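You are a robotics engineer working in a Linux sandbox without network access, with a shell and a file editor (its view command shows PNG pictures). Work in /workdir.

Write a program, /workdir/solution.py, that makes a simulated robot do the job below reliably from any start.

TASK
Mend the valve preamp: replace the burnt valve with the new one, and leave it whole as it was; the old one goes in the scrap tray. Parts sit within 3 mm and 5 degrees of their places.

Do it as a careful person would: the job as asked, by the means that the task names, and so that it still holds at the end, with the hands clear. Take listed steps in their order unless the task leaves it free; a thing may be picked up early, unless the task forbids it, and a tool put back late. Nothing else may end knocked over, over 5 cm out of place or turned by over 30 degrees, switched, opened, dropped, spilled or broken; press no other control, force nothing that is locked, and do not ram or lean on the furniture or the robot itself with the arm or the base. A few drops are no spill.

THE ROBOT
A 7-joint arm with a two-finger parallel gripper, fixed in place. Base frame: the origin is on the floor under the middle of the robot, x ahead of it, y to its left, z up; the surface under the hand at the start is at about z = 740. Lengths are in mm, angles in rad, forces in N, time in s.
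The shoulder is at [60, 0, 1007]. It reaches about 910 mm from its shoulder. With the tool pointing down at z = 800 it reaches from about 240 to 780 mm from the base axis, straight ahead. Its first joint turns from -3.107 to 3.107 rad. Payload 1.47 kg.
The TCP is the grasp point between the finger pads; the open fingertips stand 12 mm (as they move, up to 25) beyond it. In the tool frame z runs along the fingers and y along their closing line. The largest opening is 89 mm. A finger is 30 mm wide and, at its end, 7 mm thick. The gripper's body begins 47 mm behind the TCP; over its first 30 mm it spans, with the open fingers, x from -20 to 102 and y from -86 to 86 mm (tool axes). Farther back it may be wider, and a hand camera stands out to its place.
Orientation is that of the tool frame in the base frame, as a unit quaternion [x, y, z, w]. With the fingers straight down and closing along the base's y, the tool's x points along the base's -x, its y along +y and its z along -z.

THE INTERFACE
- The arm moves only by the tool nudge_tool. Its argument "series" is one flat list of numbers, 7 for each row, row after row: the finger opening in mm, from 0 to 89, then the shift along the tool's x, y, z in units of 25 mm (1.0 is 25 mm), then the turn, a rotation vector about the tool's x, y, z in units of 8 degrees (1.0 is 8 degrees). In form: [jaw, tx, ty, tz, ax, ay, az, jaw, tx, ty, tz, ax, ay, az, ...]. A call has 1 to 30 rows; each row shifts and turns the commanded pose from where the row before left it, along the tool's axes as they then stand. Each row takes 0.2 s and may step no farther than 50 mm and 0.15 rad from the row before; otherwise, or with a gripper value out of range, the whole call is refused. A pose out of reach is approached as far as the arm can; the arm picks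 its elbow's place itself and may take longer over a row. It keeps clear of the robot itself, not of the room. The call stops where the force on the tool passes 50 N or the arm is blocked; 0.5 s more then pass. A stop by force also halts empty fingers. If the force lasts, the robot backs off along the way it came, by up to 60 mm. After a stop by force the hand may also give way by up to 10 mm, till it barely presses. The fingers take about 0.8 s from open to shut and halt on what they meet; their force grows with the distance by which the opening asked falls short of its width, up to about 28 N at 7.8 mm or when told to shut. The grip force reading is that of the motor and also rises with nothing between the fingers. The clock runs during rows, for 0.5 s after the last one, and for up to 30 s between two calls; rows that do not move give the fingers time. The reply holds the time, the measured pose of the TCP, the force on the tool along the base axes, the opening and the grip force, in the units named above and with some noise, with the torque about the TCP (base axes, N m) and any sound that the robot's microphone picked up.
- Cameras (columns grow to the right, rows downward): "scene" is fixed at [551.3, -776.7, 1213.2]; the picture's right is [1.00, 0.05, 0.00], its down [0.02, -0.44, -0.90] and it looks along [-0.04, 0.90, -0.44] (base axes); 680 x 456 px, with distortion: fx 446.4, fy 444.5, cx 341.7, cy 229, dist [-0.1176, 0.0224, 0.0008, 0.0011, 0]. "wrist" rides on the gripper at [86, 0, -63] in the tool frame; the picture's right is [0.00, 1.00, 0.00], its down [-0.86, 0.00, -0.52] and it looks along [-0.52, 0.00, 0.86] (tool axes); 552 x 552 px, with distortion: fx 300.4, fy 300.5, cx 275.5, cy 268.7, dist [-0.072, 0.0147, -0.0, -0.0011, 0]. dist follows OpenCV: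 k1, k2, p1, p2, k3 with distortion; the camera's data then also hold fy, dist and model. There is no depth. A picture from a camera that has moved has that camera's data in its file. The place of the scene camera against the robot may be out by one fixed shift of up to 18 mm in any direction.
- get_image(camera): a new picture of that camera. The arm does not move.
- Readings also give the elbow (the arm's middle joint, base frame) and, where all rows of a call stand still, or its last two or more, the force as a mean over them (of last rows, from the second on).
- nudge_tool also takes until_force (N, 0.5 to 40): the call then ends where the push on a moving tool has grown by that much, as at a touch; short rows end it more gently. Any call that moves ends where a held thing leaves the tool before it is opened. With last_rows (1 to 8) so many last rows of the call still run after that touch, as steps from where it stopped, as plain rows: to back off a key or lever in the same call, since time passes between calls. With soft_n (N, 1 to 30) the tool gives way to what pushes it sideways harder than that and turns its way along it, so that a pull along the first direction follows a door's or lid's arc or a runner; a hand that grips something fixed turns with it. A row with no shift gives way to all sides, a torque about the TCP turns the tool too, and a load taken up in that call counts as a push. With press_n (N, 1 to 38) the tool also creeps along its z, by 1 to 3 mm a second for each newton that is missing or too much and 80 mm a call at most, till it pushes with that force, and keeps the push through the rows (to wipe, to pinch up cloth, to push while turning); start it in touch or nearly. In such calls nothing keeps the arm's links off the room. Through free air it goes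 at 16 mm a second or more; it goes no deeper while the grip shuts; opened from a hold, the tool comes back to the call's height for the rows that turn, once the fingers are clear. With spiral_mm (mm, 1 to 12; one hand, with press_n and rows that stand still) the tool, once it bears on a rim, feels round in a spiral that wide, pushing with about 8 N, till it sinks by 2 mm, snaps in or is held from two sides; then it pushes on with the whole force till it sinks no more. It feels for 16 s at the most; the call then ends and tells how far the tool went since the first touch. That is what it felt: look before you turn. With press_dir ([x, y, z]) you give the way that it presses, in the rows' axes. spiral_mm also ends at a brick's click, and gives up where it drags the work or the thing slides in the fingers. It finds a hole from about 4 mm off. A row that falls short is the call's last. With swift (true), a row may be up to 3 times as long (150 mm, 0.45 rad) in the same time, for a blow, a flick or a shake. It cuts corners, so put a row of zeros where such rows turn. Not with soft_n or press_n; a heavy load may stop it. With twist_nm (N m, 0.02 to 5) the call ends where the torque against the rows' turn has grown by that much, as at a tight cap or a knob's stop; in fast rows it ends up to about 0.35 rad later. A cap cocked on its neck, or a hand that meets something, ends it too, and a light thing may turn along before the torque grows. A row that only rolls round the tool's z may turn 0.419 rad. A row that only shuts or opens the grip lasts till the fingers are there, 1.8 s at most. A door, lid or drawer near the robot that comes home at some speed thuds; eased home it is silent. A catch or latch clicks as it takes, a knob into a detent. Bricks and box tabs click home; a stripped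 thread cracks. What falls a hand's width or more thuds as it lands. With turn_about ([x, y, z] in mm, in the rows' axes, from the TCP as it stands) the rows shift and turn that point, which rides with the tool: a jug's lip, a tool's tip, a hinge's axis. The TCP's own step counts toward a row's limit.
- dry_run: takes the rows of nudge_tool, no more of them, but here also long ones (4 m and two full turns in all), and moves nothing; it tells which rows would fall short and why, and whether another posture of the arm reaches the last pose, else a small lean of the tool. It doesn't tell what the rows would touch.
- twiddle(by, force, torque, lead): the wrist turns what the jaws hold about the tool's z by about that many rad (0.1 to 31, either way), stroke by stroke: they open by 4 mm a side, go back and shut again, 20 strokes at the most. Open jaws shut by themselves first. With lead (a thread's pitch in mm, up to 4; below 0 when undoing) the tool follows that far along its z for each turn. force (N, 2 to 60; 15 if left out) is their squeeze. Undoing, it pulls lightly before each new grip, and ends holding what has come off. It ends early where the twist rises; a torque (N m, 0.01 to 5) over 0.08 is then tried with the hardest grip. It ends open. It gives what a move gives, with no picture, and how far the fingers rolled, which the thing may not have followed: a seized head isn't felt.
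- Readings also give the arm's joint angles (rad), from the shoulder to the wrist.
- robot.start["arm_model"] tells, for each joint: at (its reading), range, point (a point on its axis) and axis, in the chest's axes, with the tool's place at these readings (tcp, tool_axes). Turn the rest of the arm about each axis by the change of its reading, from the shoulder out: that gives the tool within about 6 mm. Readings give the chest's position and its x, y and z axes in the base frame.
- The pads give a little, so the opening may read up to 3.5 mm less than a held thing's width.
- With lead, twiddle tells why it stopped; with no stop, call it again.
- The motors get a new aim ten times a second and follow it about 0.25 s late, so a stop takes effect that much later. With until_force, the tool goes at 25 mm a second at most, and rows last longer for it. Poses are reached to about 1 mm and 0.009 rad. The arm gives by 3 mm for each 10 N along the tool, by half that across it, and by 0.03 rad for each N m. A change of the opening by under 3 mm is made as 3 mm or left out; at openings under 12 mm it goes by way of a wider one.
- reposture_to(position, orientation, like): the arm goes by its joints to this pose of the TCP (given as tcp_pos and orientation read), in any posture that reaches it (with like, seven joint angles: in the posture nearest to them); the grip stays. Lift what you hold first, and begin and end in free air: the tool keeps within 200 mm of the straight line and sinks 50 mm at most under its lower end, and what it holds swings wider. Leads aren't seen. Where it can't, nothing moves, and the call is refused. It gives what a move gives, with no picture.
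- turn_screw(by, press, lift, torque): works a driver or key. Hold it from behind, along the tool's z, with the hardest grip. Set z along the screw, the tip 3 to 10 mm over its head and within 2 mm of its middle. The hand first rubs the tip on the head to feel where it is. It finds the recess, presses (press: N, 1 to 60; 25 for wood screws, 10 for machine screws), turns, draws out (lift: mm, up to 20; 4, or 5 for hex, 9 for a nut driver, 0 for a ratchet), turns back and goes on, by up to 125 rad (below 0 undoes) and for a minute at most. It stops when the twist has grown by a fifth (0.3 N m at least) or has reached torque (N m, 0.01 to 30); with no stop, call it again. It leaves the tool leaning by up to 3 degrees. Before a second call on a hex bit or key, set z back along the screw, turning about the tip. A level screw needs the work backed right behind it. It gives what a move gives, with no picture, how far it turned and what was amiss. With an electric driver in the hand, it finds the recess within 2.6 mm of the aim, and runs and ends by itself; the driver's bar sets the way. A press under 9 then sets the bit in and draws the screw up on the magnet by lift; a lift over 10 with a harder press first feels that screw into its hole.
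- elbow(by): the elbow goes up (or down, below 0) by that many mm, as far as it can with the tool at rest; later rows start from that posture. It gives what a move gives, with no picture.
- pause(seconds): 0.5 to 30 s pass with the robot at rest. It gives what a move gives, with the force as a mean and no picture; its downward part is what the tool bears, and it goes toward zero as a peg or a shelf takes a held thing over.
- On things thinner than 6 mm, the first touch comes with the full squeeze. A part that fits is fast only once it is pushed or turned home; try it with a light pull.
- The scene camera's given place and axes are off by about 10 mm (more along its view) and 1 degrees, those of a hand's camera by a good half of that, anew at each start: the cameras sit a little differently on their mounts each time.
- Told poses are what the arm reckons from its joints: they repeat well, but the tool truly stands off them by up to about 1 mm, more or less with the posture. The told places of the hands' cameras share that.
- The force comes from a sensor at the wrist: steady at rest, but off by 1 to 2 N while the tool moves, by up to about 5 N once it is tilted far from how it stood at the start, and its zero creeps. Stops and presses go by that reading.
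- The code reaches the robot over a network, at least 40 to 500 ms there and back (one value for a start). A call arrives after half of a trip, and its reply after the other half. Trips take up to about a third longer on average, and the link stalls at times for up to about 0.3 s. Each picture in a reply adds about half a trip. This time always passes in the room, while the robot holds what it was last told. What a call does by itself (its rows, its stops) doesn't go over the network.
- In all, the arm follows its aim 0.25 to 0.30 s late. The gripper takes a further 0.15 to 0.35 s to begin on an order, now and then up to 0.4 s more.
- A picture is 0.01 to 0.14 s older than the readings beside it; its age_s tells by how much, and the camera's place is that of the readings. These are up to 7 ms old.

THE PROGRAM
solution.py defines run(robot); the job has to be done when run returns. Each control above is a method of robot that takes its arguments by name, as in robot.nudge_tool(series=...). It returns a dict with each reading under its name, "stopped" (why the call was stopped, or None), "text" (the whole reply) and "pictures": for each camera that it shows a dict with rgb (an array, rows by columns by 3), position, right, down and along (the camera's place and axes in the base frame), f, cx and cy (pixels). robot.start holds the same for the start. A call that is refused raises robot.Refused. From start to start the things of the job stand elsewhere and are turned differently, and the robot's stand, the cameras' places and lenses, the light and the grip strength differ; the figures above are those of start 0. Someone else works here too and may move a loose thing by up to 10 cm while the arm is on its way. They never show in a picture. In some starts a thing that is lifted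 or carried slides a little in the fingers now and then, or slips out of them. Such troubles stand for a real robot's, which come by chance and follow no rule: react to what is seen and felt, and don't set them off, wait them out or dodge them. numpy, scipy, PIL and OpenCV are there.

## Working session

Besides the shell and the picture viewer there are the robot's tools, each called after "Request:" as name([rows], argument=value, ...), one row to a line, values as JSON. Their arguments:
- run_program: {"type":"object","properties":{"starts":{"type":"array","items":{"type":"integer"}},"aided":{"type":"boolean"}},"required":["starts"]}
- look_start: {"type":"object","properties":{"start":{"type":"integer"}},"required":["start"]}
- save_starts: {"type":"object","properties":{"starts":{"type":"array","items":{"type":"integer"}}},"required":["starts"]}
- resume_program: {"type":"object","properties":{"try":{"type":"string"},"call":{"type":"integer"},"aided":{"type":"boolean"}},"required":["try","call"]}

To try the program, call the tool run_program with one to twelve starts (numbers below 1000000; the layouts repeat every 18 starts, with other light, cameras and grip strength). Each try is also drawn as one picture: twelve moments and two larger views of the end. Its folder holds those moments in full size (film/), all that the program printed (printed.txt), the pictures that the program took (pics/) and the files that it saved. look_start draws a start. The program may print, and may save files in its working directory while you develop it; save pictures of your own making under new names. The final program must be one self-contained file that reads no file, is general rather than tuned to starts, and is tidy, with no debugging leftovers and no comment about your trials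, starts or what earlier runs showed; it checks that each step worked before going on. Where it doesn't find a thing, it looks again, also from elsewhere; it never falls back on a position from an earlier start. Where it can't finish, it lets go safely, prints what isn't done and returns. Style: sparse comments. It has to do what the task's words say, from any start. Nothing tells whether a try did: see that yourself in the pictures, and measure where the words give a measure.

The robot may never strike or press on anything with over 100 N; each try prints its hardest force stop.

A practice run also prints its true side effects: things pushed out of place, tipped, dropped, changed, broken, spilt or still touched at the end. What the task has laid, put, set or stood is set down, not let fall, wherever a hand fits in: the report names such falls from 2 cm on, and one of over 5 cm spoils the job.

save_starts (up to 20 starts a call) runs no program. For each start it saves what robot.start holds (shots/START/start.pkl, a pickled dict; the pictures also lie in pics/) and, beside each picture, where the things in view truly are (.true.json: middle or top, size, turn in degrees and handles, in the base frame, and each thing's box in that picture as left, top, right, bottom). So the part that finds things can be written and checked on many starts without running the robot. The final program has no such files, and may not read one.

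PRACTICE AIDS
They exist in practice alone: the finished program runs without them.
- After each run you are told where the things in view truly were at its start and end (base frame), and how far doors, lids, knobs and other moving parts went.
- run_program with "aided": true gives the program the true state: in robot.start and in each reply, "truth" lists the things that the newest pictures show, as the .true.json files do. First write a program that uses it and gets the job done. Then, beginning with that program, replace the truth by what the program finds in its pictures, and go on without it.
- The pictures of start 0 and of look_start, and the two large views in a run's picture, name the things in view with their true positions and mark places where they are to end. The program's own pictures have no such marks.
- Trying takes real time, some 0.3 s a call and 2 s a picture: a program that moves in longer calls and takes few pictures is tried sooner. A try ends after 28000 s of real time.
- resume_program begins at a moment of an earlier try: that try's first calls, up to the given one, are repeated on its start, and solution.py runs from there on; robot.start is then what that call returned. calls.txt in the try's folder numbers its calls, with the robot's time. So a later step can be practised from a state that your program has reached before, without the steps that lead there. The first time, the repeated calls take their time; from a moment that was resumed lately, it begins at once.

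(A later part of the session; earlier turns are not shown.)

```bash
cd /workdir; wc -l dev/p*.py; cat dev/build.sh; cat dev/p0_head.py dev/p1_kin.py dev/p2_geo.py dev/p3_view.py
```

```text
   81 dev/p0_head.py
   59 dev/p1_kin.py
  108 dev/p2_geo.py
   65 dev/p3_view.py
  183 dev/p4_fit.py
  127 dev/p4b_find.py
  182 dev/p5_arm.py
  530 dev/p6_job.py
   66 dev/p9_dev.py
 1401 total
#!/bin/bash
cd /workdir/dev
python3 - "$@" <<'P'
import sys
parts=['p0_head','p1_kin','p2_geo','p3_view','p4_fit','p4b_find','p5_arm','p6_job']
src='\n\n\n'.join(open(p+'.py').read().strip('\n') for p in parts)+'\n'
open('final.py','w').write(src)
open('/workdir/solution.py','w').write(src+(open('p9_dev.py').read() if 'final' not in sys.argv else ''))
P
python3 -m pyflakes final.py 2>/dev/null || python3 -m py_compile /workdir/solution.py
"""Replace the burnt valve of the preamp. Lengths in mm, angles in rad, base frame."""
import cv2
import numpy as np
from scipy import ndimage
from scipy.spatial.transform import Rotation

TABLE = 740.0
UP = np.array([0.0, 0.0, 1.0])
DOWN = np.diag([-1.0, 1.0, -1.0])
rad = np.radians


class Trouble(Exception):
    """A step did not work out."""


class NoWay(Trouble):
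    """No grasp serves both the place a thing is at and the place it is to go to."""


def unit(v):
    v = np.asarray(v, float)
    return v / np.linalg.norm(v, axis=-1, keepdims=True)


def turn(vector):
    return Rotation.from_rotvec(vector).as_matrix()


def turn_of(matrix):
    return Rotation.from_matrix(matrix).as_rotvec()


def rx(angle):
    return turn([angle, 0, 0])


def ry(angle):
    return turn([0, angle, 0])


def rz(angle):
    return turn([0, 0, angle])


def wrap(angle, period=2 * np.pi):
    return (angle + period / 2) % period - period / 2


def ramp(x, low, high):
    return np.clip((x - low) / (high - low), 0, 1)


def heading(v):
    return np.arctan2(v[1], v[0])


def pose(position=(0, 0, 0), rotation=None):
    T = np.eye(4)
    T[:3, 3] = position
    if rotation is not None:
        T[:3, :3] = rotation
    return T


def inverse(T):
    return pose(-T[:3, :3].T @ T[:3, 3], T[:3, :3].T)


def carry(T, points):
    return np.asarray(points, float) @ T[:3, :3].T + T[:3, 3]


def shifted(T, by):
    return pose(T[:3, 3] + by, T[:3, :3])


def apart(A, B):
    return np.linalg.norm(A[:3, 3] - B[:3, 3])


# ---------------------------------------------------------------- kinematics

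class Kinematics:
    def __init__(self, start):
        model = start["arm_model"]
        chest = pose(start["chest position"], np.array(start["chest axes"]).T)
        self.at = np.array(model["at"])
        self.low, self.high = np.array(model["range"]).T
        self.points = carry(chest, model["point"])
        self.axes = unit(np.array(model["axis"]) @ chest[:3, :3].T)
        self.tool = chest @ pose(model["tcp"], turn(turn_of(np.array(model["tool_axes"]).T)))
        self.shoulder = self.points[1]

    def forward(self, q):
        """Tool poses, joint points and joint axes for rows of joint angles."""
        n = len(q)
        R, t = np.tile(np.eye(3), (n, 1, 1)), np.zeros((n, 3))
        points, axes = np.empty((n, 7, 3)), np.empty((n, 7, 3))
        for j in range(7):
            points[:, j], axes[:, j] = R @ self.points[j] + t, R @ self.axes[j]
            R = R @ turn(np.outer(q[:, j] - self.at[j], self.axes[j]))
            t = points[:, j] - R @ self.points[j]
        T = np.tile(np.eye(4), (n, 1, 1))
        T[:, :3, :3], T[:, :3, 3] = R, t
        return T @ self.tool, points, axes

    def solve(self, targets, seeds=None):
        """Elbow-up postures for tool poses, and how awkward each is (inf: out of reach)."""
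        targets = np.asarray(targets)
        n = len(targets)
        if seeds is None:
            wrist = targets[:, :3, 3] - 240 * targets[:, :3, 2] - self.shoulder
            q = np.tile([0.0, 0.1, 0.0, 1.7, 0.0, 1.3, 0.0], (n, 1))
            q[:, 0] = heading(wrist.T)
        else:
            q = np.array(np.broadcast_to(seeds, (n, 7)))
        for i in range(30):
            T, points, axes = self.forward(q)
            error = np.hstack([(targets[:, :3, 3] - T[:, :3, 3]) / 300,
                               turn_of(targets[:, :3, :3] @ T[:, :3, :3].transpose(0, 2, 1))])
            if i == 0 and seeds is None:
                local = T[:, :3, :3].transpose(0, 2, 1) @ targets[:, :3, :3]
                q[:, 6] = np.arctan2(local[:, 1, 0] - local[:, 0, 1], local[:, 0, 0] + local[:, 1, 1])
                continue
            J = np.concatenate([np.cross(axes, T[:, None, :3, 3] - points) / 300, axes], 2)
            J[:, 2] = 0
            normal = J @ J.transpose(0, 2, 1) + np.eye(7) * 2e-3
            step = np.linalg.solve(normal, J @ error[..., None])[..., 0]
            q += step / np.maximum(1, np.abs(step).max(1, keepdims=True) / 0.5)
            q[:, :6] = np.clip(q[:, :6], self.low[:6], self.high[:6])
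            q[:, 6] = wrap(q[:, 6])
        room = np.minimum(q - self.low, self.high - q).min(1)
        stretch = np.linalg.norm(points[:, 5] - self.shoulder, axis=1)
        cost = (np.maximum(0, 0.7 - room) * 3 + np.maximum(0, stretch - 640) / 40
                + np.maximum(0, 0.6 - np.abs(q[:, 5])) * 3 + np.maximum(0, np.abs(q[:, 4]) - 1.0))
        cost[(np.linalg.norm(error, axis=1) > 4e-3) | (room < 0.15)] = np.inf
        return q, cost


# ---------------------------------------------------------------- shapes

class Solid:
    """A box, or a cylinder along z, in the frame of the thing that it belongs to."""

    def __init__(self, low, high, is_round=False):
        self.centre = (np.array(low, float) + high) / 2
        self.half = np.abs(np.array(high, float) - low) / 2
        self.is_round = is_round

    def distance(self, points):
        d = np.abs(points - self.centre)
        if self.is_round:
            d = np.stack([np.hypot(d[..., 0], d[..., 1]) - self.half[0], d[..., 2] - self.half[2]], -1)
        else:
            d = d - self.half
        return np.linalg.norm(np.maximum(d, 0), axis=-1) + np.minimum(d.max(-1), 0)

    def hides(self, eye, points, grow=0.0):
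        """Which of the sight lines from the eye to the points run through the solid."""
        o, d, half = eye - self.centre, points - eye + 1e-9, self.half + grow
        a, b = (-half - o) / d, (half - o) / d
        enter, leave = np.minimum(a, b).max(1), np.maximum(a, b).min(1)
        if self.is_round:
            dd, od = (d[:, :2] ** 2).sum(1), d[:, :2] @ o[:2]
            root = np.sqrt(np.maximum(od ** 2 - dd * (o[:2] @ o[:2] - half[0] ** 2), 0))
            enter, leave = np.maximum(enter, (-od - root) / dd), np.minimum(leave, (-od + root) / dd)
        return np.maximum(enter, 0) < np.minimum(leave, 1)

    def skin(self, spacing):
        """Points all over the surface."""
        lines = [np.linspace(-h, h, int(np.ceil(2 * h / spacing)) + 1) for h in self.half]
        if self.is_round:
            a = np.linspace(0, 2 * np.pi, max(8, int(6.3 * self.half[0] / spacing)), endpoint=False)
            ring = self.half[0] * np.c_[np.cos(a), np.sin(a), 0 * a]
            points = np.vstack([ring + z * UP for z in lines[2]] + [[self.half * UP, -self.half * UP]])
        else:
            points = np.stack(np.meshgrid(*lines), -1).reshape(-1, 3)
            points = points[(np.abs(points) > self.half - 1e-6).any(1)]
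        return points + self.centre


def block(width, depth, z0, z1, x=0.0, y=0.0):
    return Solid([x - width / 2, y - depth / 2, z0], [x + width / 2, y + depth / 2, z1])


def drum(diameter, z0, z1, x=0.0, y=0.0):
    r = diameter / 2
    return Solid([x - r, y - r, z0], [x + r, y + r, z1], True)


# Origins: the preamp's on the table under the socket, with its front toward -y; a valve's under
# the middle of its base, with the stripe toward -y; the leaflet's at its lower edge.
VALVE = [drum(20, -13.5, 0), drum(32, 0, 20), drum(29, 20, 66)]
SOLIDS = {
    "preamp": [block(240, 150, 0, 54, 50, 12), block(60, 72, 54, 104, 121, 37), drum(28, 54, 91, 110.2, -30.2),
               block(68, 68, 54, 60), drum(36, 60, 75)],
    "cage": [block(81, 81, 0, 101), drum(26, 101, 122)],
    "can": [drum(41, 0, 86)],
    "old valve": VALVE,
    "new valve": VALVE,
    "holder": [block(70, 70, 0, 22)],
    "tray": [block(140, 100, 0, 4), block(140, 4, 0, 25, 0, 48), block(140, 4, 0, 25, 0, -48),
             block(4, 100, 0, 25, 68), block(4, 100, 0, 25, -68)],
    "leaflet": [block(430, 200 - 20 * k, 45 * k, 45 * k + 45, 0, 100 + 10 * k) for k in range(6)],
}
COVER = {**SOLIDS, "cage": [block(81, 81, 98, 101), drum(26, 101, 122)]}
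OWN_COVER = {**SOLIDS, "old valve": VALVE[1:2], "new valve": VALVE[1:2], "leaflet": []}
SEAT = {"cage": 54.0, "can": 60.0, "old valve": 75.0, "new valve": 75.0}


def finger_length(opening):
    """How far the fingertips stand beyond the TCP."""
    return np.interp(opening, [0, 20, 30, 40, 50, 60, 70, 80, 89], [24.5, 24.8, 24.3, 23.3, 21.9, 20, 17.7, 14.9, 12])


def finger_solids(opening):
    tip, y = finger_length(opening), opening / 2
    parts = [(15, 7, 15, 0), (15, 17, 42, 15), (15, 25, 62, 42), (9, 52, 105, 68)]
    return [Solid([-x, side * y, tip - far], [x, side * (y + thick), tip - near])
            for side in (-1, 1) for x, thick, far, near in parts]


PALM = [Solid([-26, -57, -100], [35, 57, -47]), Solid([-39, -57, -195], [40, 57, -100]),
        Solid([-60, -22, -140], [-30, 22, -90]), Solid([76, -18, -115], [114, 18, -60]),
        Solid([40, -8, -150], [80, 8, -100]), drum(84, -305, -195)]
PALM_POINTS = np.vstack([s.skin(26) for s in PALM])


def gap(points, things, table=True):
    """Distance of each point from the table and the things."""
    d = points[..., 2] - TABLE + (0 if table else 1000)
    for name, T in things.items():
        local = carry(inverse(T), points)
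        near = np.linalg.norm(local, axis=-1) < (520 if name in ("preamp", "leaflet") else 280)
        for solid in SOLIDS[name]:
            d[near] = np.minimum(d[near], solid.distance(local[near]))
    return d


def spread(poses, points):
    return points @ poses[:, :3, :3].transpose(0, 2, 1) + poses[:, None, :3, 3]


def without(things, *names):
    return {name: T for name, T in things.items() if name not in names}


# ---------------------------------------------------------------- pictures

def nudged(T, step):
    """T after a shift and a turn along its own axes."""
    return T @ pose(step[:3], turn(step[3:]))


class View:
    """One picture with its camera. The mount is the correction of the camera's told place."""

    def __init__(self, picture, tool=None, opening=89.0):
        self.rgb = np.asarray(picture["rgb"], np.float32)
        axes = np.array([picture["right"], picture["down"], picture["along"]]).T
        self.told = pose(picture["position"], turn(turn_of(axes)))
        self.mount = np.zeros(6)
        self.focal = np.array([picture["f"], picture.get("fy", picture["f"])])
        self.middle = np.array([picture["cx"], picture["cy"]])
        self.dist = np.array(picture.get("dist", np.zeros(5)), float)
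        self.tool, self.opening = tool, opening
        self.size = np.array(self.rgb.shape[1::-1])
        self.smooth = cv2.GaussianBlur(self.rgb, (0, 0), 0.7)

    @property
    def camera(self):
        return nudged(self.told, self.mount)

    @property
    def eye(self):
        return self.camera[:3, 3]

    def pixels(self, points, camera=None):
        p = carry(inverse(self.camera if camera is None else camera), points)
        depth = np.maximum(p[..., 2], 1e-3)
        x, y = np.clip(p[..., 0] / depth, -1.6, 1.6), np.clip(p[..., 1] / depth, -1.6, 1.6)
        k1, k2, p1, p2, k3 = self.dist
        r2 = x * x + y * y
        k = 1 + r2 * (k1 + r2 * (k2 + r2 * k3))
        bent = np.stack([x * k + 2 * p1 * x * y + p2 * (r2 + 2 * x * x),
                         y * k + p1 * (r2 + 2 * y * y) + 2 * p2 * x * y], -1)
        return bent * self.focal + self.middle

    def sample(self, image, pixels):
        flat = pixels.reshape(-1, 2).astype(np.float32)
        padded = np.zeros((-(-len(flat) // 1024) * 1024, 2), np.float32)
        padded[:len(flat)] = flat
        values = cv2.remap(image, padded.reshape(-1, 1024, 2), None, cv2.INTER_LINEAR, borderMode=cv2.BORDER_REPLICATE)
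        return values.reshape((-1,) + image.shape[2:])[:len(flat)].reshape(pixels.shape[:-1] + image.shape[2:])

    def shows(self, points, things, margin=2.0):
        """Which points lie in the picture, hidden neither by the hand nor by the things."""
        uv = self.pixels(points)
        seen = ((uv > 3) & (uv < self.size - 4)).all(1)
        groups = [(T, COVER[name], margin) for name, T in things.items()]
        if self.tool is not None:
            groups.append((self.tool, finger_solids(self.opening) + PALM[:1], margin))
        for T, solids, grow in groups:
            back = inverse(T)
            eye, local = carry(back, self.eye), carry(back, points[seen])
            hidden = np.zeros(len(local), bool)
            for solid in solids:
                hidden |= solid.hides(eye, local, grow)
            seen[seen] = ~hidden
        return seen
```

```bash
cd /workdir; cat dev/p4_fit.py dev/p4b_find.py
```

```text
# ---------------------------------------------------------------- fitting outlines

# How the colour changes across an edge, from outside to inside.
ANY = np.zeros(3)
LIGHT = np.array([1.0, 1.0, 1.0]) / 3
DARK = -LIGHT
RED = np.array([1.0, -2.0, 1.0]) * 0.6
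YELLOW = np.array([0.4, 0.6, -1.0]) * 0.7
BLACK = np.array([-1.2, -0.2, 0.7])


def edge(points, along, inward, cue, weight):
    """Rows of point, tangent, way to the inside, cue and weight."""
    n = len(points)
    return np.hstack([points] + [np.broadcast_to(v, (n, 3)) for v in (along, inward, cue)] + [np.full((n, 1), weight)])


def rim(width, depth, z, cue, x=0.0, y=0.0, weight=1.0, n=12, inward=None):
    sides = []
    for k in range(4):
        out, along = rz(k * np.pi / 2)[:, :2].T
        half, length = (width / 2, depth) if k % 2 == 0 else (depth / 2, width)
        points = [x, y, z] + half * out + np.outer(np.linspace(-0.42, 0.42, n) * length, along)
        sides.append(edge(points, along, -out if inward is None else inward, cue, weight))
    return np.vstack(sides)


def ring(diameter, z, cue, x=0.0, y=0.0, weight=1.0, n=32, inward=None):
    a = np.linspace(0, 2 * np.pi, n, endpoint=False)
    out = np.c_[np.cos(a), np.sin(a), 0 * a]
    return edge([x, y, z] + out * diameter / 2, np.cross(UP, out), -out if inward is None else inward, cue, weight)


def flanks(eye, diameter, z0, z1, cue, weight=1.0, n=8):
    """Where the sight lines graze a cylinder."""
    off = np.arccos(min(1, diameter / 2 / (np.hypot(*eye[:2]) + 1e-6)))
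    sides = [rz(heading(eye) + side * off)[:, 0] for side in (-1, 1)]
    return np.vstack([edge(out * diameter / 2 + np.outer(np.linspace(z0, z1, n), UP), UP, -out, cue, weight)
                      for out in sides])


def dome(eye, diameter, z, cue, weight=1.0):
    sight = eye - z * UP
    sine = diameter / 2 / np.linalg.norm(sight)
    sight = unit(sight)
    first = unit(np.cross(sight, [0.3, 0.5, 0.1]))
    out = turn(np.outer(np.linspace(0, 2 * np.pi, 36, endpoint=False), sight)) @ first
    normal = out * np.sqrt(1 - sine ** 2) + sight * sine
    rows = edge(z * UP + normal * diameter / 2, np.cross(sight, out), -out, cue, weight)
    return rows[normal[:, 2] > 0.05]


def valve_outline(eye):
    return np.vstack([ring(32, 0, BLACK, n=40, inward=UP), ring(32, 20, BLACK, weight=0.5, inward=-UP),
                      flanks(eye, 32, 2, 18, BLACK), flanks(eye, 29, 24, 50, DARK, 0.4), dome(eye, 29, 51.5, DARK, 0.6)])


OUTLINES = {
    "preamp": lambda eye: np.vstack([rim(239.6, 149.8, 54, ANY, 49.9, 12.1, 0.3, 20),
                                     ring(27.7, 91, LIGHT, 110.2, -30.2, 0.5)]),
    "plate": lambda eye: rim(68.6, 68.6, 60.3, LIGHT, n=16),
    "socket": lambda eye: np.vstack([ring(36, 75.3, ANY), ring(20.6, 75.3, DARK)]),
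    "cage": lambda eye: np.vstack([rim(81, 81, 101.1, DARK), rim(81, 81, 0, DARK, weight=0.5, inward=UP),
                                   ring(26.1, 121.8, YELLOW, weight=0.6)]),
    "can": lambda eye: np.vstack([ring(41.3, 86.3, LIGHT, n=40), ring(13.4, 86.3, DARK, n=20),
                                  flanks(eye, 41, 4, 80, ANY, 0.3), ring(41, 0, ANY, weight=0.3, inward=UP)]),
    "old valve": valve_outline,
    "new valve": valve_outline,
    "holder": lambda eye: np.vstack([rim(70.3, 70.3, 23, LIGHT), rim(21.4, 21.4, 23, DARK, n=4)]),
    "tray": lambda eye: rim(140, 100, 24.5, YELLOW),
    "leaflet": lambda eye: np.vstack(
        [edge(np.linspace([-200, 1, 3], [200, 1, 3], 30), [1, 0, 0], LEAN, LIGHT, 1)]
        + [edge([x, 0, 0] + np.outer(np.arange(10, 200, 12), LEAN), LEAN, [-x, 0, 0], LIGHT, 1) for x in (-210, 210)]),
}
LEAN = unit([0, 134, 265])
OWNER = {"plate": "preamp", "socket": "preamp"}


def trace(view, rows, T, reach):
    """Look across each edge point for the edge. Returns the place found, the way across and the trust."""
    points = carry(T, rows[:, :3])
    uv = view.pixels(points)
    along = unit(view.pixels(points + 0.2 * rows[:, 3:6] @ T[:3, :3].T) - uv + 1e-9)
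    inward = view.pixels(points + 0.2 * rows[:, 6:9] @ T[:3, :3].T) - uv
    across = along[:, ::-1] * [1, -1]
    across *= np.where((across * inward).sum(1) < 0, -1, 1)[:, None]
    t = np.arange(-reach - 1, reach + 1.1, 0.5)
    probes = uv[:, None, None] + t[:, None, None] * across[:, None, None] + np.array([-1.5, 0, 1.5])[:, None] * along[:, None, None]
    profile = view.sample(view.smooth, probes).mean(2)
    level = ndimage.uniform_filter1d(profile, 13, axis=1, mode="nearest")[:, 1:-1]
    slope = profile[:, 2:] - profile[:, :-2]
    cue = rows[:, None, 9:12]

    def strength(change):
        return np.where(cue.any(2), (change * cue).sum(2), np.linalg.norm(change, axis=2) / 1.7)

    s = strength(slope / (level + 12))
    peaks = (s[:, 1:-1] >= s[:, :-2]) & (s[:, 1:-1] > s[:, 2:]) & (s[:, 1:-1] > 0.012)
    trust = np.where(peaks, s[:, 1:-1] / (np.abs(s[:, 1:-1]) + 0.06), 0)
    k = (trust * np.exp(-(t[2:-2] / reach) ** 2)).argmax(1)
    i = np.arange(len(k))
    sharp = strength(slope / (level[i, k + 1][:, None] + 12))
    k2 = np.clip(k + np.argmax([sharp[i, k + d] for d in range(3)], 0), 1, sharp.shape[1] - 2)
    a, b, c = (sharp[i, k2 + d] for d in (-1, 0, 1))
    offset = t[1:-1][k2] + 0.5 * np.clip((a - c) / np.minimum(2 * (a - 2 * b + c), -1e-6), -1, 1)
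    return uv + offset[:, None] * across, across, trust[i, k]


def visible_outline(view, name, T, things):
    rows = OUTLINES[name](carry(inverse(T), view.eye))
    points = carry(T, rows[:, :3])
    seen = view.shows(points, without(things, name, OWNER.get(name, name)))
    eye = carry(inverse(T), view.eye)
    for solid in OWN_COVER[OWNER.get(name, name)]:
        seen &= ~solid.hides(eye, rows[:, :3], -0.35)
    return rows[seen]


def fit(parts, views, things, frame, slack, reaches=(10, 7, 5, 3, 2.5, 2), mount_slack=0.0):
    """Move the parts as one body, within the slack along the frame's axes, till their outlines match the views.

    Returns the motion and the share of the outline that was found. With mount_slack the views' mount is fitted too.
    """
    slack = np.r_[slack, np.broadcast_to(mount_slack, 6)]
    free = np.flatnonzero(slack)
    x = np.zeros(12)
    mounts = [view.mount for view in views]

    def motion(x):
        return nudged(frame, x[:6]) @ inverse(frame)

    share = 0.0
    for reach in reaches:
        moved = {name: motion(x) @ T for name, T in parts.items()}
        around = {**things, **{name: T for name, T in moved.items() if name in SOLIDS}}
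        found = []
        for view, mount in zip(views, mounts):
            view.mount = mount + x[6:]
            for name, T in moved.items():
                rows = visible_outline(view, name, T, around)
                if len(rows):
                    found.append((view, mount, carry(parts[name], rows[:, :3]), *trace(view, rows, T, reach), rows[:, 12]))
        if sum(len(f[2]) for f in found) < 10:
            return np.eye(4), 0.0

        def misses(x):
            M = motion(x)
            return np.concatenate([((view.pixels(carry(M, points), nudged(view.told, mount + x[6:])) - uv) * across).sum(1)
                                   for view, mount, points, uv, across, _, _ in found])

        trust, weight = (np.concatenate([f[k] for f in found]) for k in (5, 6))
        r = misses(x)
        J = np.array([misses(x + 1e-3 * slack * (np.arange(12) == k)) - r for k in free]).T / 1e-3
        step = np.zeros(len(free))
        for scale in reach * np.array([1, 0.6, 0.4, 0.3, 0.3]):
            w = trust * weight / (1 + ((r + J @ step) / scale) ** 2) ** 2 / (0.5 + scale) ** 2
            step = -np.linalg.solve(J.T @ (J * w[:, None]) + np.eye(len(free)), J.T @ (w * r) + x[free] / slack[free])
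        x[free] += step * slack[free]
        share = np.average(np.minimum(trust / 0.45, 1) * (np.abs(r + J @ step) < 1.3), weights=weight)
    for view, mount in zip(views, mounts):
        view.mount = mount + x[6:]
    return motion(x), share


FLAT = [10, 10, 0, 0, 0, 0.15]


def stripe_angle(view, T, things):
    """By how much a valve's white stripe is turned from where its pose has it, and how sure that is."""
    eye = carry(inverse(T), view.eye)
    angles = heading(eye) + rad(np.arange(-80, 80.1, 0.5))
    out = 16.9 * np.c_[np.cos(angles), np.sin(angles), 0 * angles]
    points = carry(T, out[:, None] + np.outer(np.arange(4, 17), UP))
    seen = view.shows(points.reshape(-1, 3), things).reshape(points.shape[:2]).mean(1) > 0.8
    seen &= (out @ eye > 16.9 ** 2)
    light = np.percentile(view.sample(view.smooth, view.pixels(points)).min(2), 40, axis=1)
    inside = ndimage.uniform_filter1d(light, 15)
    beside = np.maximum(np.roll(inside, 27), np.roll(inside, -27))
    contrast = np.log((inside + 6) / (beside + 6)) * ndimage.minimum_filter1d(seen, 61, mode="constant")
    k = contrast.argmax()
    near = slice(max(k - 24, 0), k + 25)
    lit = ramp(light[near], beside[k], 0.3 * beside[k] + 0.7 * inside[k] + 1e-3) + 1e-9
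    return wrap(np.average(angles[near], weights=lit) + np.pi / 2), contrast[k]
# ---------------------------------------------------------------- finding things

def free_pixels(view, things, grow=5):
    """Mask of the picture without the hand and the things."""
    mask = np.ones(view.rgb.shape[:2], np.uint8)
    groups = [(T, SOLIDS[name]) for name, T in things.items()]
    if view.tool is not None:
        groups.append((view.tool, finger_solids(view.opening) + PALM[:1]))
    for T, solids in groups:
        for solid in solids:
            points = carry(T, solid.skin(max(8, solid.half.max() / 6)))
            points = points[(points - view.eye) @ view.camera[:3, 2] > 10]
            if len(points):
                cv2.fillConvexPoly(mask, cv2.convexHull(view.pixels(points).astype(np.int32)), 0)
    return cv2.erode(mask, np.ones((2 * grow + 1,) * 2, np.uint8)).astype(np.float32)


def colours(view):
    """Lightness, warmth (red over blue) and pinkness (the lack of green) of each pixel."""
    r, g, b = np.log(view.smooth + 6).transpose(2, 0, 1)
    return (r + g + b) / 3, r - b, r + b - 2 * g


def wood_pink(views):
    """The table's pinkness: the commonest in these pictures."""
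    values = np.concatenate([cv2.blur(colours(view)[2], (7, 7))[free_pixels(view, {}) > 0] for view in views])
    counts, bounds = np.histogram(values, 160, (-0.4, 0.4))
    return bounds[ndimage.gaussian_filter1d(counts.astype(float), 3).argmax()]


def cues(view, wood, things):
    """Maps, from 0 to 1, of how each pixel differs from the table around it."""
    light, warm, pink = colours(view)
    pink = pink - wood
    red, yellow = ramp(pink, 0.2, 0.4), ramp(-pink, 0.33, 0.55)
    soft = cv2.GaussianBlur(light, (0, 0), 1.2)
    rough = cv2.blur(np.hypot(*np.gradient(soft)), (5, 5))
    table = ramp(np.abs(cv2.blur(pink, (7, 7))), 0.12, 0.06) * ramp(rough, 0.055, 0.03)
    free = free_pixels(view, things)
    plain = table * free + 1e-4
    plain *= ramp(warm - np.average(warm, weights=plain), -0.25, -0.1) + 1e-4
    width = int(np.clip(120 * view.focal[0] / (view.eye[2] - TABLE), 60, 400))

    def blur(image):
        return cv2.blur(cv2.blur(image, (width, width)), (width, width))

    light, warm = (image - blur(image * plain) / blur(plain) for image in (light, warm))
    grey, dark = ramp(-warm, 0.08, 0.2) * (1 - red), ramp(-light, 0.25, 0.6)
    maps = dict(red=red, yellow=yellow, grey=grey, dark=dark, table=table * ramp(-warm, 0.25, 0.15),
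                tan=ramp(light, 0.15, 0.4) * (1 - grey) * (1 - yellow), pale=grey * (1 - dark),
                rough=ramp(rough, 0.025, 0.07), matt=grey * ramp(rough, 0.07, 0.03) * ramp(light, 0.3, 0.1),
                glass=ramp(-warm - light, 0.1, 0.45) * ramp(rough, 0.02, 0.05), plain=1 - np.maximum(red, yellow))
    return {name: image.astype(np.float32) for name, image in maps.items()}, free


def patch(cue, z, width, depth, x=0.0, y=0.0, band=None, wanted=True):
    return cue, z, np.array([width, depth]) / 2, np.array([x, y]), band, wanted


def around(cue, z, width, depth, band, x=0.0, y=0.0):
    return patch(cue, z, width + 2 * band, depth + 2 * band, x, y, band, False)


LYING = pose([-26, 0, 16.4], ry(rad(91.7)) @ rz(np.pi))
# For each look: the grid's pitch, its symmetry, and what shows at which height.
LOOKS = {
    "preamp": (6, 1, [patch("red", 54, 232, 142, 50, 12, band=22), around("red", 40, 256, 166, 24, 50, 12),
                      patch("red", 54, 30, 130, 62, 12), patch("grey", 104, 44, 54, 120, 37),
                      patch("grey", 91, 16, 16, 110, -30)]),
    "cage": (3, 4, [patch("yellow", 122, 15, 15), patch("grey", 101, 72, 72, band=16),
                    around("yellow", 122, 40, 40, 12), around("grey", 101, 90, 90, 10)]),
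    "can": (2, 4, [patch("pale", 86, 30, 30, band=6), patch("dark", 86, 8, 8), around("pale", 86, 46, 46, 8)]),
    "valve": (3, 1, [patch("glass", 18, 40, 20, 14), patch("grey", 22, 56, 16, 2), patch("dark", 22, 14, 24, -17),
                     patch("table", 5, 124, 80, band=12), around("grey", 15, 88, 42, 10)]),
    "near valve": (1.5, 1, [patch("matt", 28, 12, 20, -16), patch("rough", 20, 8, 16, -32), patch("grey", 20, 20, 9, 11),
                            patch("rough", 22, 12, 20, 29), around("grey", 16, 84, 38, 8),
                            patch("grey", 16, 9, 6, -34, 16, wanted=False), patch("grey", 16, 9, 6, -34, -16, wanted=False)]),
    "holder": (3, 4, [patch("tan", 22, 62, 62, band=12), patch("tan", 22, 14, 14, wanted=False),
                      around("tan", 22, 80, 80, 14)]),
    "tray": (4, 2, [patch("yellow", 15, 130, 90), around("yellow", 15, 156, 116, 16)]),
    "leaflet": (6, 1, [patch("red", 64, 116, 30, 134, 32), patch("red", 58, 100, 12, 0, 29),
                       patch("plain", 12, 400, 10, 0, 6), patch("plain", 118, 400, 10, 0, 60),
                       patch("table", 0, 400, 30, 0, -35), patch("pale", 14, 400, 10, 0, 7)]),
}


class Chart:
    """The views' cue maps, laid out on a level grid."""

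    def __init__(self, views, wood, things, centre, radius, pitch):
        self.views, self.maps = views, [cues(view, wood, things) for view in views]
        line = np.arange(-radius, radius + 1, pitch)
        self.grid = np.stack(np.meshgrid(centre[0] + line, centre[1] + line), -1)

    def layer(self, cue, z, unseen=0.25):
        total, count = unseen * 1e-3, 1e-3
        for view, (maps, free) in zip(self.views, self.maps):
            uv = view.pixels(np.dstack([self.grid, np.full(self.grid.shape[:2], z)]))
            seen = view.sample(free, uv) * ((uv > 0) & (uv < view.size - 1)).all(2)
            total, count = total + seen * view.sample(maps[cue], uv), count + seen
        return (total / count).astype(np.float32)


def candidates(look, views, wood, things, centre, radius, floor=TABLE, count=4):
    """The best places on a level floor for a look, with their scores."""
    pitch, symmetry, patches = LOOKS[look]
    extent = max(np.linalg.norm(half + np.abs(at)) for _, _, half, at, _, _ in patches)
    chart = Chart(views, wood, things, centre, radius + extent, pitch)
    layers = [chart.layer(cue, floor + z) for cue, z, *_ in patches]
    line = np.arange(-int(extent / pitch) - 1, int(extent / pitch) + 2) * pitch
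    offsets = np.stack(np.meshgrid(line, line), -1)
    yaws = np.arange(0, 2 * np.pi / symmetry, min(rad(15), 2 * pitch / extent))
    scores = np.ones((len(yaws),) + layers[0].shape, np.float32)
    for score, yaw in zip(scores, yaws):
        for layer, (_, _, half, at, band, wanted) in zip(layers, patches):
            depth = (half - np.abs(offsets @ rz(yaw)[:2, :2] - at)).min(2)
            kernel = ramp(depth, -pitch / 2, pitch / 2) * (ramp(band - depth, -pitch / 2, pitch / 2) if band else 1)
            mean = cv2.filter2D(layer, -1, (kernel / kernel.sum()).astype(np.float32))
            score *= 0.05 + 0.95 * (mean if wanted else 1 - mean)
    scores *= np.linalg.norm(chart.grid - centre[:2], axis=2) < radius
    found = []
    for _ in range(count):
        k, i, j = np.unravel_index(scores.argmax(), scores.shape)
        found.append((scores[k, i, j] ** (1 / len(patches)), pose([*chart.grid[i, j], floor], rz(yaws[k]))))
        alike = np.abs(wrap(yaws - yaws[k], 2 * np.pi / symmetry)) < 0.8
        scores[alike] *= np.linalg.norm(chart.grid - chart.grid[i, j], axis=2) > extent / 2
    return found
```

```bash
cd /workdir; cat dev/p5_arm.py dev/p9_dev.py
```

```text
# ---------------------------------------------------------------- the arm

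class Arm:
    def __init__(self, robot):
        self.robot = robot
        self.kin = Kinematics(robot.start)
        self.things = {}
        self.held = None
        self.in_hand = None
        self.mount = np.zeros(6)
        self.sounds = ""
        self.note(robot.start)
        self.aim = self.tool.copy()
        self.jaw = 89.0
        picture = robot.start["pictures"]["wrist"]
        self.told_lens = inverse(self.tool) @ View(picture).told

    @property
    def lens(self):
        return nudged(self.told_lens, self.mount)

    def note(self, reply):
        self.reply = reply
        self.tool = pose(reply["tcp_pos"], Rotation.from_quat(reply["orientation"]).as_matrix())
        self.joints = np.array(reply["joint angles"])
        self.width = reply["width"]
        self.force = np.array(reply["force"])
        self.sounds += str(reply.get("heard") or "")
        if reply["stopped"]:
            self.aim = self.tool.copy()
        return reply["stopped"]

    def picture(self, camera="wrist"):
        picture = self.robot.get_image(camera=camera)["pictures"][camera]
        if camera != "wrist":
            return View(picture)
        view = View(picture, self.tool, self.width)
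        view.mount = self.mount
        return view

    def line(self, goal, step=35.0, **options):
        """Move straight to a pose. Returns why it stopped, if it did."""
        shift, spin = goal[:3, 3] - self.aim[:3, 3], turn_of(self.aim[:3, :3].T @ goal[:3, :3])
        n = int(max(1, np.ceil(np.linalg.norm(shift) / step), np.ceil(np.linalg.norm(spin) / 0.1)))
        rows = [[self.jaw, *((self.aim[:3, :3] @ turn(spin * i / n)).T @ shift / n / 25), *(spin / n / rad(8))]
                for i in range(n)]
        self.aim = goal.copy()
        for i in range(0, n, 30):
            stopped = self.note(self.robot.nudge_tool(series=np.ravel(rows[i:i + 30]).tolist(), **options))
            if stopped:
                return stopped
        return None

    def settle(self, goal, within=0.4):
        """Move to a pose in free air and take out the arm's own error."""
        self.line(goal, 20)
        for _ in range(4):
            if apart(self.tool, goal) < within:
                break
            self.line(pose(self.aim[:3, 3] + 0.8 * (goal[:3, 3] - self.tool[:3, 3]), goal[:3, :3]))

    def grip(self, opening):
        self.jaw = float(opening)
        self.note(self.robot.nudge_tool(series=[self.jaw, 0, 0, 0, 0, 0, 0]))

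    def clearance(self, q, opening, things, load=None):
        """Least gap of the fingers, and of the rest of the arm with its load, at each posture."""
        T, joints, _ = self.kin.forward(np.asarray(q))
        fingers = np.vstack([s.skin(15) for s in finger_solids(opening)])
        body = PALM_POINTS if load is None else np.vstack([PALM_POINTS, load])
        along = np.linspace(0, 1, 7)[:, None]
        links = np.concatenate([joints[:, a, None] * (1 - along) + joints[:, b, None] * along
                                for a, b in ((1, 3), (3, 5))], 1)
        rest = np.minimum(gap(spread(T, body), things).min(1), gap(links, things).min(1) - 75)
        return gap(spread(T, fingers), things).min(1), rest

    def load(self):
        if self.held:
            return carry(self.in_hand, np.vstack([s.skin(18) for s in SOLIDS[self.held]]))
        return None

    def route(self, goal, q):
        """Heights by which to rise before and to come down after the sweep of the joints."""
        opening = max(self.width, self.jaw)
        ends = self.clearance([self.joints, q], opening, self.things, self.load())
        need = np.minimum(np.minimum(*ends) - 3, 30)
        rises = [0, 40, 80, 130, 190, 260]
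        starts = [shifted(self.aim, h * UP) for h in rises]
        goals = [shifted(goal, h * UP) for h in rises]
        qa, ca = self.kin.solve(starts, self.joints)
        qb, cb = self.kin.solve(goals, q)
        qa[0], ca[0] = self.joints, 0
        s = np.linspace(0, 1, 25)[:, None]
        wanted = np.interp(s[:, 0], [0, 0.25, 0.75, 1], [need[0], 30, 30, need[1]])
        if apart(self.aim, goal) < 100:
            wanted = np.minimum(wanted, need.max())
        best = None
        for i, j in sorted(np.ndindex(6, 6), key=sum):
            if np.isfinite(ca[i] + cb[j]):
                gaps = np.minimum(*self.clearance(qa[i] * (1 - s) + qb[j] * s, opening, self.things, self.load()))
                spare = (gaps - wanted).min()
                if spare >= 0:
                    return starts[i], goals[j], qb[j]
                if gaps.min() > min(8, need.min()) and (best is None or spare > best[0]):
                    best = spare, starts[i], goals[j], qb[j]
        if best is None:
            raise Trouble("no free way for the arm")
        return best[1:]

    def travel(self, goal, q=None):
        if q is None:
            (q,), (cost,) = self.kin.solve([goal])
            if not np.isfinite(cost):
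                raise Trouble("a place is out of reach")
        start, end, q_end = self.route(goal, q)
        if apart(start, self.aim) > 1:
            self.expect(self.line(start))
        q_start = self.joints.copy()
        legs = int(np.ceil(np.abs(q_end - q_start)[:6].max() / 1.1 + 1e-6))
        for k in range(1, legs + 1):
            like = q_start + (q_end - q_start) * k / legs
            self.sweep(end if k == legs else self.kin.forward(like[None])[0][0], like)
        if apart(end, goal) > 1:
            self.expect(self.line(goal))

    def sweep(self, goal, like):
        try:
            reply = self.robot.reposture_to(position=goal[:3, 3].tolist(), like=like.tolist(),
                                            orientation=Rotation.from_matrix(goal[:3, :3]).as_quat().tolist())
        except self.robot.Refused:
            for T in self.kin.forward(np.linspace(self.joints, like, 5)[1:-1])[0]:
                self.expect(self.line(T))
            self.expect(self.line(goal))
        else:
            self.aim = goal.copy()
            self.expect(self.note(reply))

    def check_load(self):
        if self.held and self.width < WIDTH[self.held] - 6:
            raise Trouble(f"the {self.held} has left the hand")

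    def expect(self, stopped):
        self.check_load()
        if stopped:
            raise Trouble("the arm was stopped: " + stopped)

    def viewpoint(self, target, azimuth, pitch, distance):
        """Tool pose for the camera to look at a point along an azimuth, pitched under the horizon."""
        along = self.lens[:3, 2]
        R = rz(azimuth) @ ry(pitch - np.arctan2(along[2], -along[0])) @ DOWN
        return pose(target - distance * R @ along - R @ self.lens[:3, 3], R)

    def look(self, target, distance, pitches=(90, 75, 60, 45), azimuth=None, sector=np.pi, things=None, aim=0.0):
        """Take the handiest free view of a point, from within a sector of azimuths if given."""
        target = np.asarray(target, float)
        azimuths = (azimuth or 0.0) + np.linspace(-sector, sector, 2 * int(sector / 0.27) + 3)
        options = [(a, k, extra) for a in azimuths for k in range(len(pitches)) for extra in (0, 50, 110)]
        poses = np.array([self.viewpoint(target, a, rad(pitches[k]), distance + extra) for a, k, extra in options])
        q, cost = self.kin.solve(poses)
        cost += [0.5 * k + extra / 40 + aim * abs(a - azimuths.mean()) for a, k, extra in options]
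        cost += 0.15 * np.abs(q - self.joints).max(1)
        blockers = self.things if things is None else things
        around = target + np.array([[0, 0, 0], [30, 0, 0], [-30, 0, 0], [0, 30, 0], [0, -30, 0]])
        best = None
        for i in np.argsort(cost):
            if not np.isfinite(cost[i]) or (best and cost[i] > best[0]):
                break
            if np.min(self.clearance(q[i:i + 1], max(self.width, self.jaw), self.things, self.load())) < 25:
                continue
            eye = (poses[i] @ self.lens)[:3, 3]
            hidden = np.zeros(len(around), bool)
            for name, T in blockers.items():
                for solid in SOLIDS[name]:
                    hidden |= solid.hides(carry(inverse(T), eye), carry(inverse(T), around))
            if best is None or cost[i] + 2 * hidden.sum() < best[0]:
                best = cost[i] + 2 * hidden.sum(), i
        if best is None:
            raise Trouble("no free place to look from")
        self.travel(poses[best[1]], q[best[1]])
        return self.picture()




# ---- development wrapper
import pickle, time, traceback
np.set_printoptions(precision=1, suppress=True, linewidth=220)
LOG = []; TRUTH = {}; _run = run; STATE = {}
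TN = {'cage':'guard cage','can':'shield can','old valve':'burnt valve','new valve':'new valve','holder':'valve holder','tray':'scrap tray'}
def brief(T): return '%s yaw %.1f tilt %.1f' % (T[:3,3], np.degrees(heading(T[:3,0])), np.degrees(np.arccos(np.clip(T[2,2],-1,1))))
class Spy:
    def __init__(s, robot): s.r = robot; s.n = 0
    def __getattr__(s, k):
        f = getattr(s.r, k)
        if not callable(f) or k == 'Refused': return f
        def call(**kw):
            o = f(**kw); s.n += 1
            for t in o.get('truth') or []: TRUTH[t['name']] = t
            job = STATE.get('job')
            if k == 'get_image' and job:
                a = job.arm
                LOG.append(dict(n=s.n, pic=o['pictures'][kw['camera']], camera=kw['camera'], tool=a.tool, width=a.width, truth=o.get('truth'), mount=a.mount.copy(), things={k: v.copy() for k, v in job.things.items()},
                                held=a.held, in_hand=a.in_hand, at=dict(job.at), fast=set(job.fast), wood=job.wood, stack=[f.name for f in traceback.extract_stack()[-12:]]))
                print('      [%d] picture #%d' % (s.n, len(LOG) - 1))
            elif o.get('stopped') or o.get('heard'):
                print('      [%d] %s %s F %s w %s heard %s | %s' % (s.n, k, np.array(o['tcp_pos']), np.array(o['force']), o['width'], o.get('heard'), (o['stopped'] or '')[:70]))
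            return o
        return call
def watch(cls, name, after=None):
    f = getattr(cls, name)
    def g(self, *a, **k):
        head = '%s(%s)' % (name, ','.join(x for x in a if isinstance(x, str)))
        if after is None: print('== %s t=%.0f call %d' % (head, STATE['job'].arm.reply['time'], STATE['spy'].n))
        t0 = time.process_time(); before = dict(STATE['job'].things); ih = STATE['job'].arm.in_hand
        try: r = f(self, *a, **k)
        except Trouble as e:
            print('   !! %s: %s' % (head, e)); raise
        if after: print('   %s %s [%.1fs]' % (head, after(self, a, r, before, ih), time.process_time() - t0))
        return r
    setattr(cls, name, g)
_fit = fit
def fit(*a, **k):
    r = _fit(*a, **k); STATE.setdefault('shares', []).append(r[1]); return r
_sa = stripe_angle
def stripe_angle(*a):
    r = _sa(*a); print('   stripe %.1f contrast %.2f' % (np.degrees(r[0]), r[1])); return r
def tdesc(n):
    t = TRUTH.get(TN.get(n)); return '' if not t else ' | truth %s yaw %s tilt %s' % (t.get('centre') or t.get('top'), t.get('yaw'), t.get('tilt'))
def ihd(s, a, r, b, ih):
    n = s.arm.held; d = inverse(ih) @ s.arm.in_hand; T = s.arm.tool @ s.arm.in_hand
    return 'share %.2f (first %.2f) moved %s rot %s middle %s%s' % (r, STATE['shares'][-61], d[:3,3], np.degrees(turn_of(d[:3,:3])), carry(T, {'cage':61,'can':43}.get(n,26)*UP), tdesc(n))
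for n in ('find_preamp','find_the_rest','park','scrap','stand_up','lay_handy','put_in','push_home','locate','relocate','hunt','pick','lower','recover','final_check','find_fallen'):
    if hasattr(Job, n): watch(Job, n)
watch(Job, 'calibrate', lambda s,a,r,b,ih: 'share %.2f mount %s %s preamp %s%s' % (STATE['shares'][-1], s.arm.mount[:3], np.degrees(s.arm.mount[3:]), brief(s.things['preamp']), tdesc('cage')))
watch(Job, 'search', lambda s,a,r,b,ih: ' | '.join('%.2f %.2f %s %.0f' % (x[0], x[1], x[2][:2,3], np.degrees(heading(x[2][:3,0]))) for x in r[:2]) + tdesc(a[0]))
watch(Job, 'confirm', lambda s,a,r,b,ih: '%s share %.2f moved %s %.1f' % (r, STATE['shares'][-1], (s.things[a[0]] - b[a[0]])[:3,3], np.degrees(turn_of(s.things[a[0]][:3,:3] @ b[a[0]][:3,:3].T)[2])))
watch(Job, 'follow', ihd)
watch(Job, 'plan', lambda s,a,r,b,ih: 'tilt %.0f spin %.0f target %s' % (np.degrees(np.arctan2(-r[0][2,0], -r[0][2,2])), np.degrees(heading(np.cross(UP, r[0][:3,1]))), brief(r[1])))
watch(Job, 'release', lambda s,a,r,b,ih: ' '.join('%s %s' % (n, brief(T)) for n, T in s.things.items() if n not in b))
_init = Job.__init__
def init(self, robot): _init(self, robot); STATE['job'] = self
Job.__init__ = init
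def run(robot):
    STATE['spy'] = Spy(robot)
    try: _run(STATE['spy'])
    except Exception: traceback.print_exc(file=__import__('sys').stdout)
    finally:
        pickle.dump(LOG, open('log.pkl', 'wb')); print('END t=%.0f calls %d pics %d cpu %.0f' % (STATE['job'].arm.reply['time'], STATE['spy'].n, len(LOG), time.process_time()))
```

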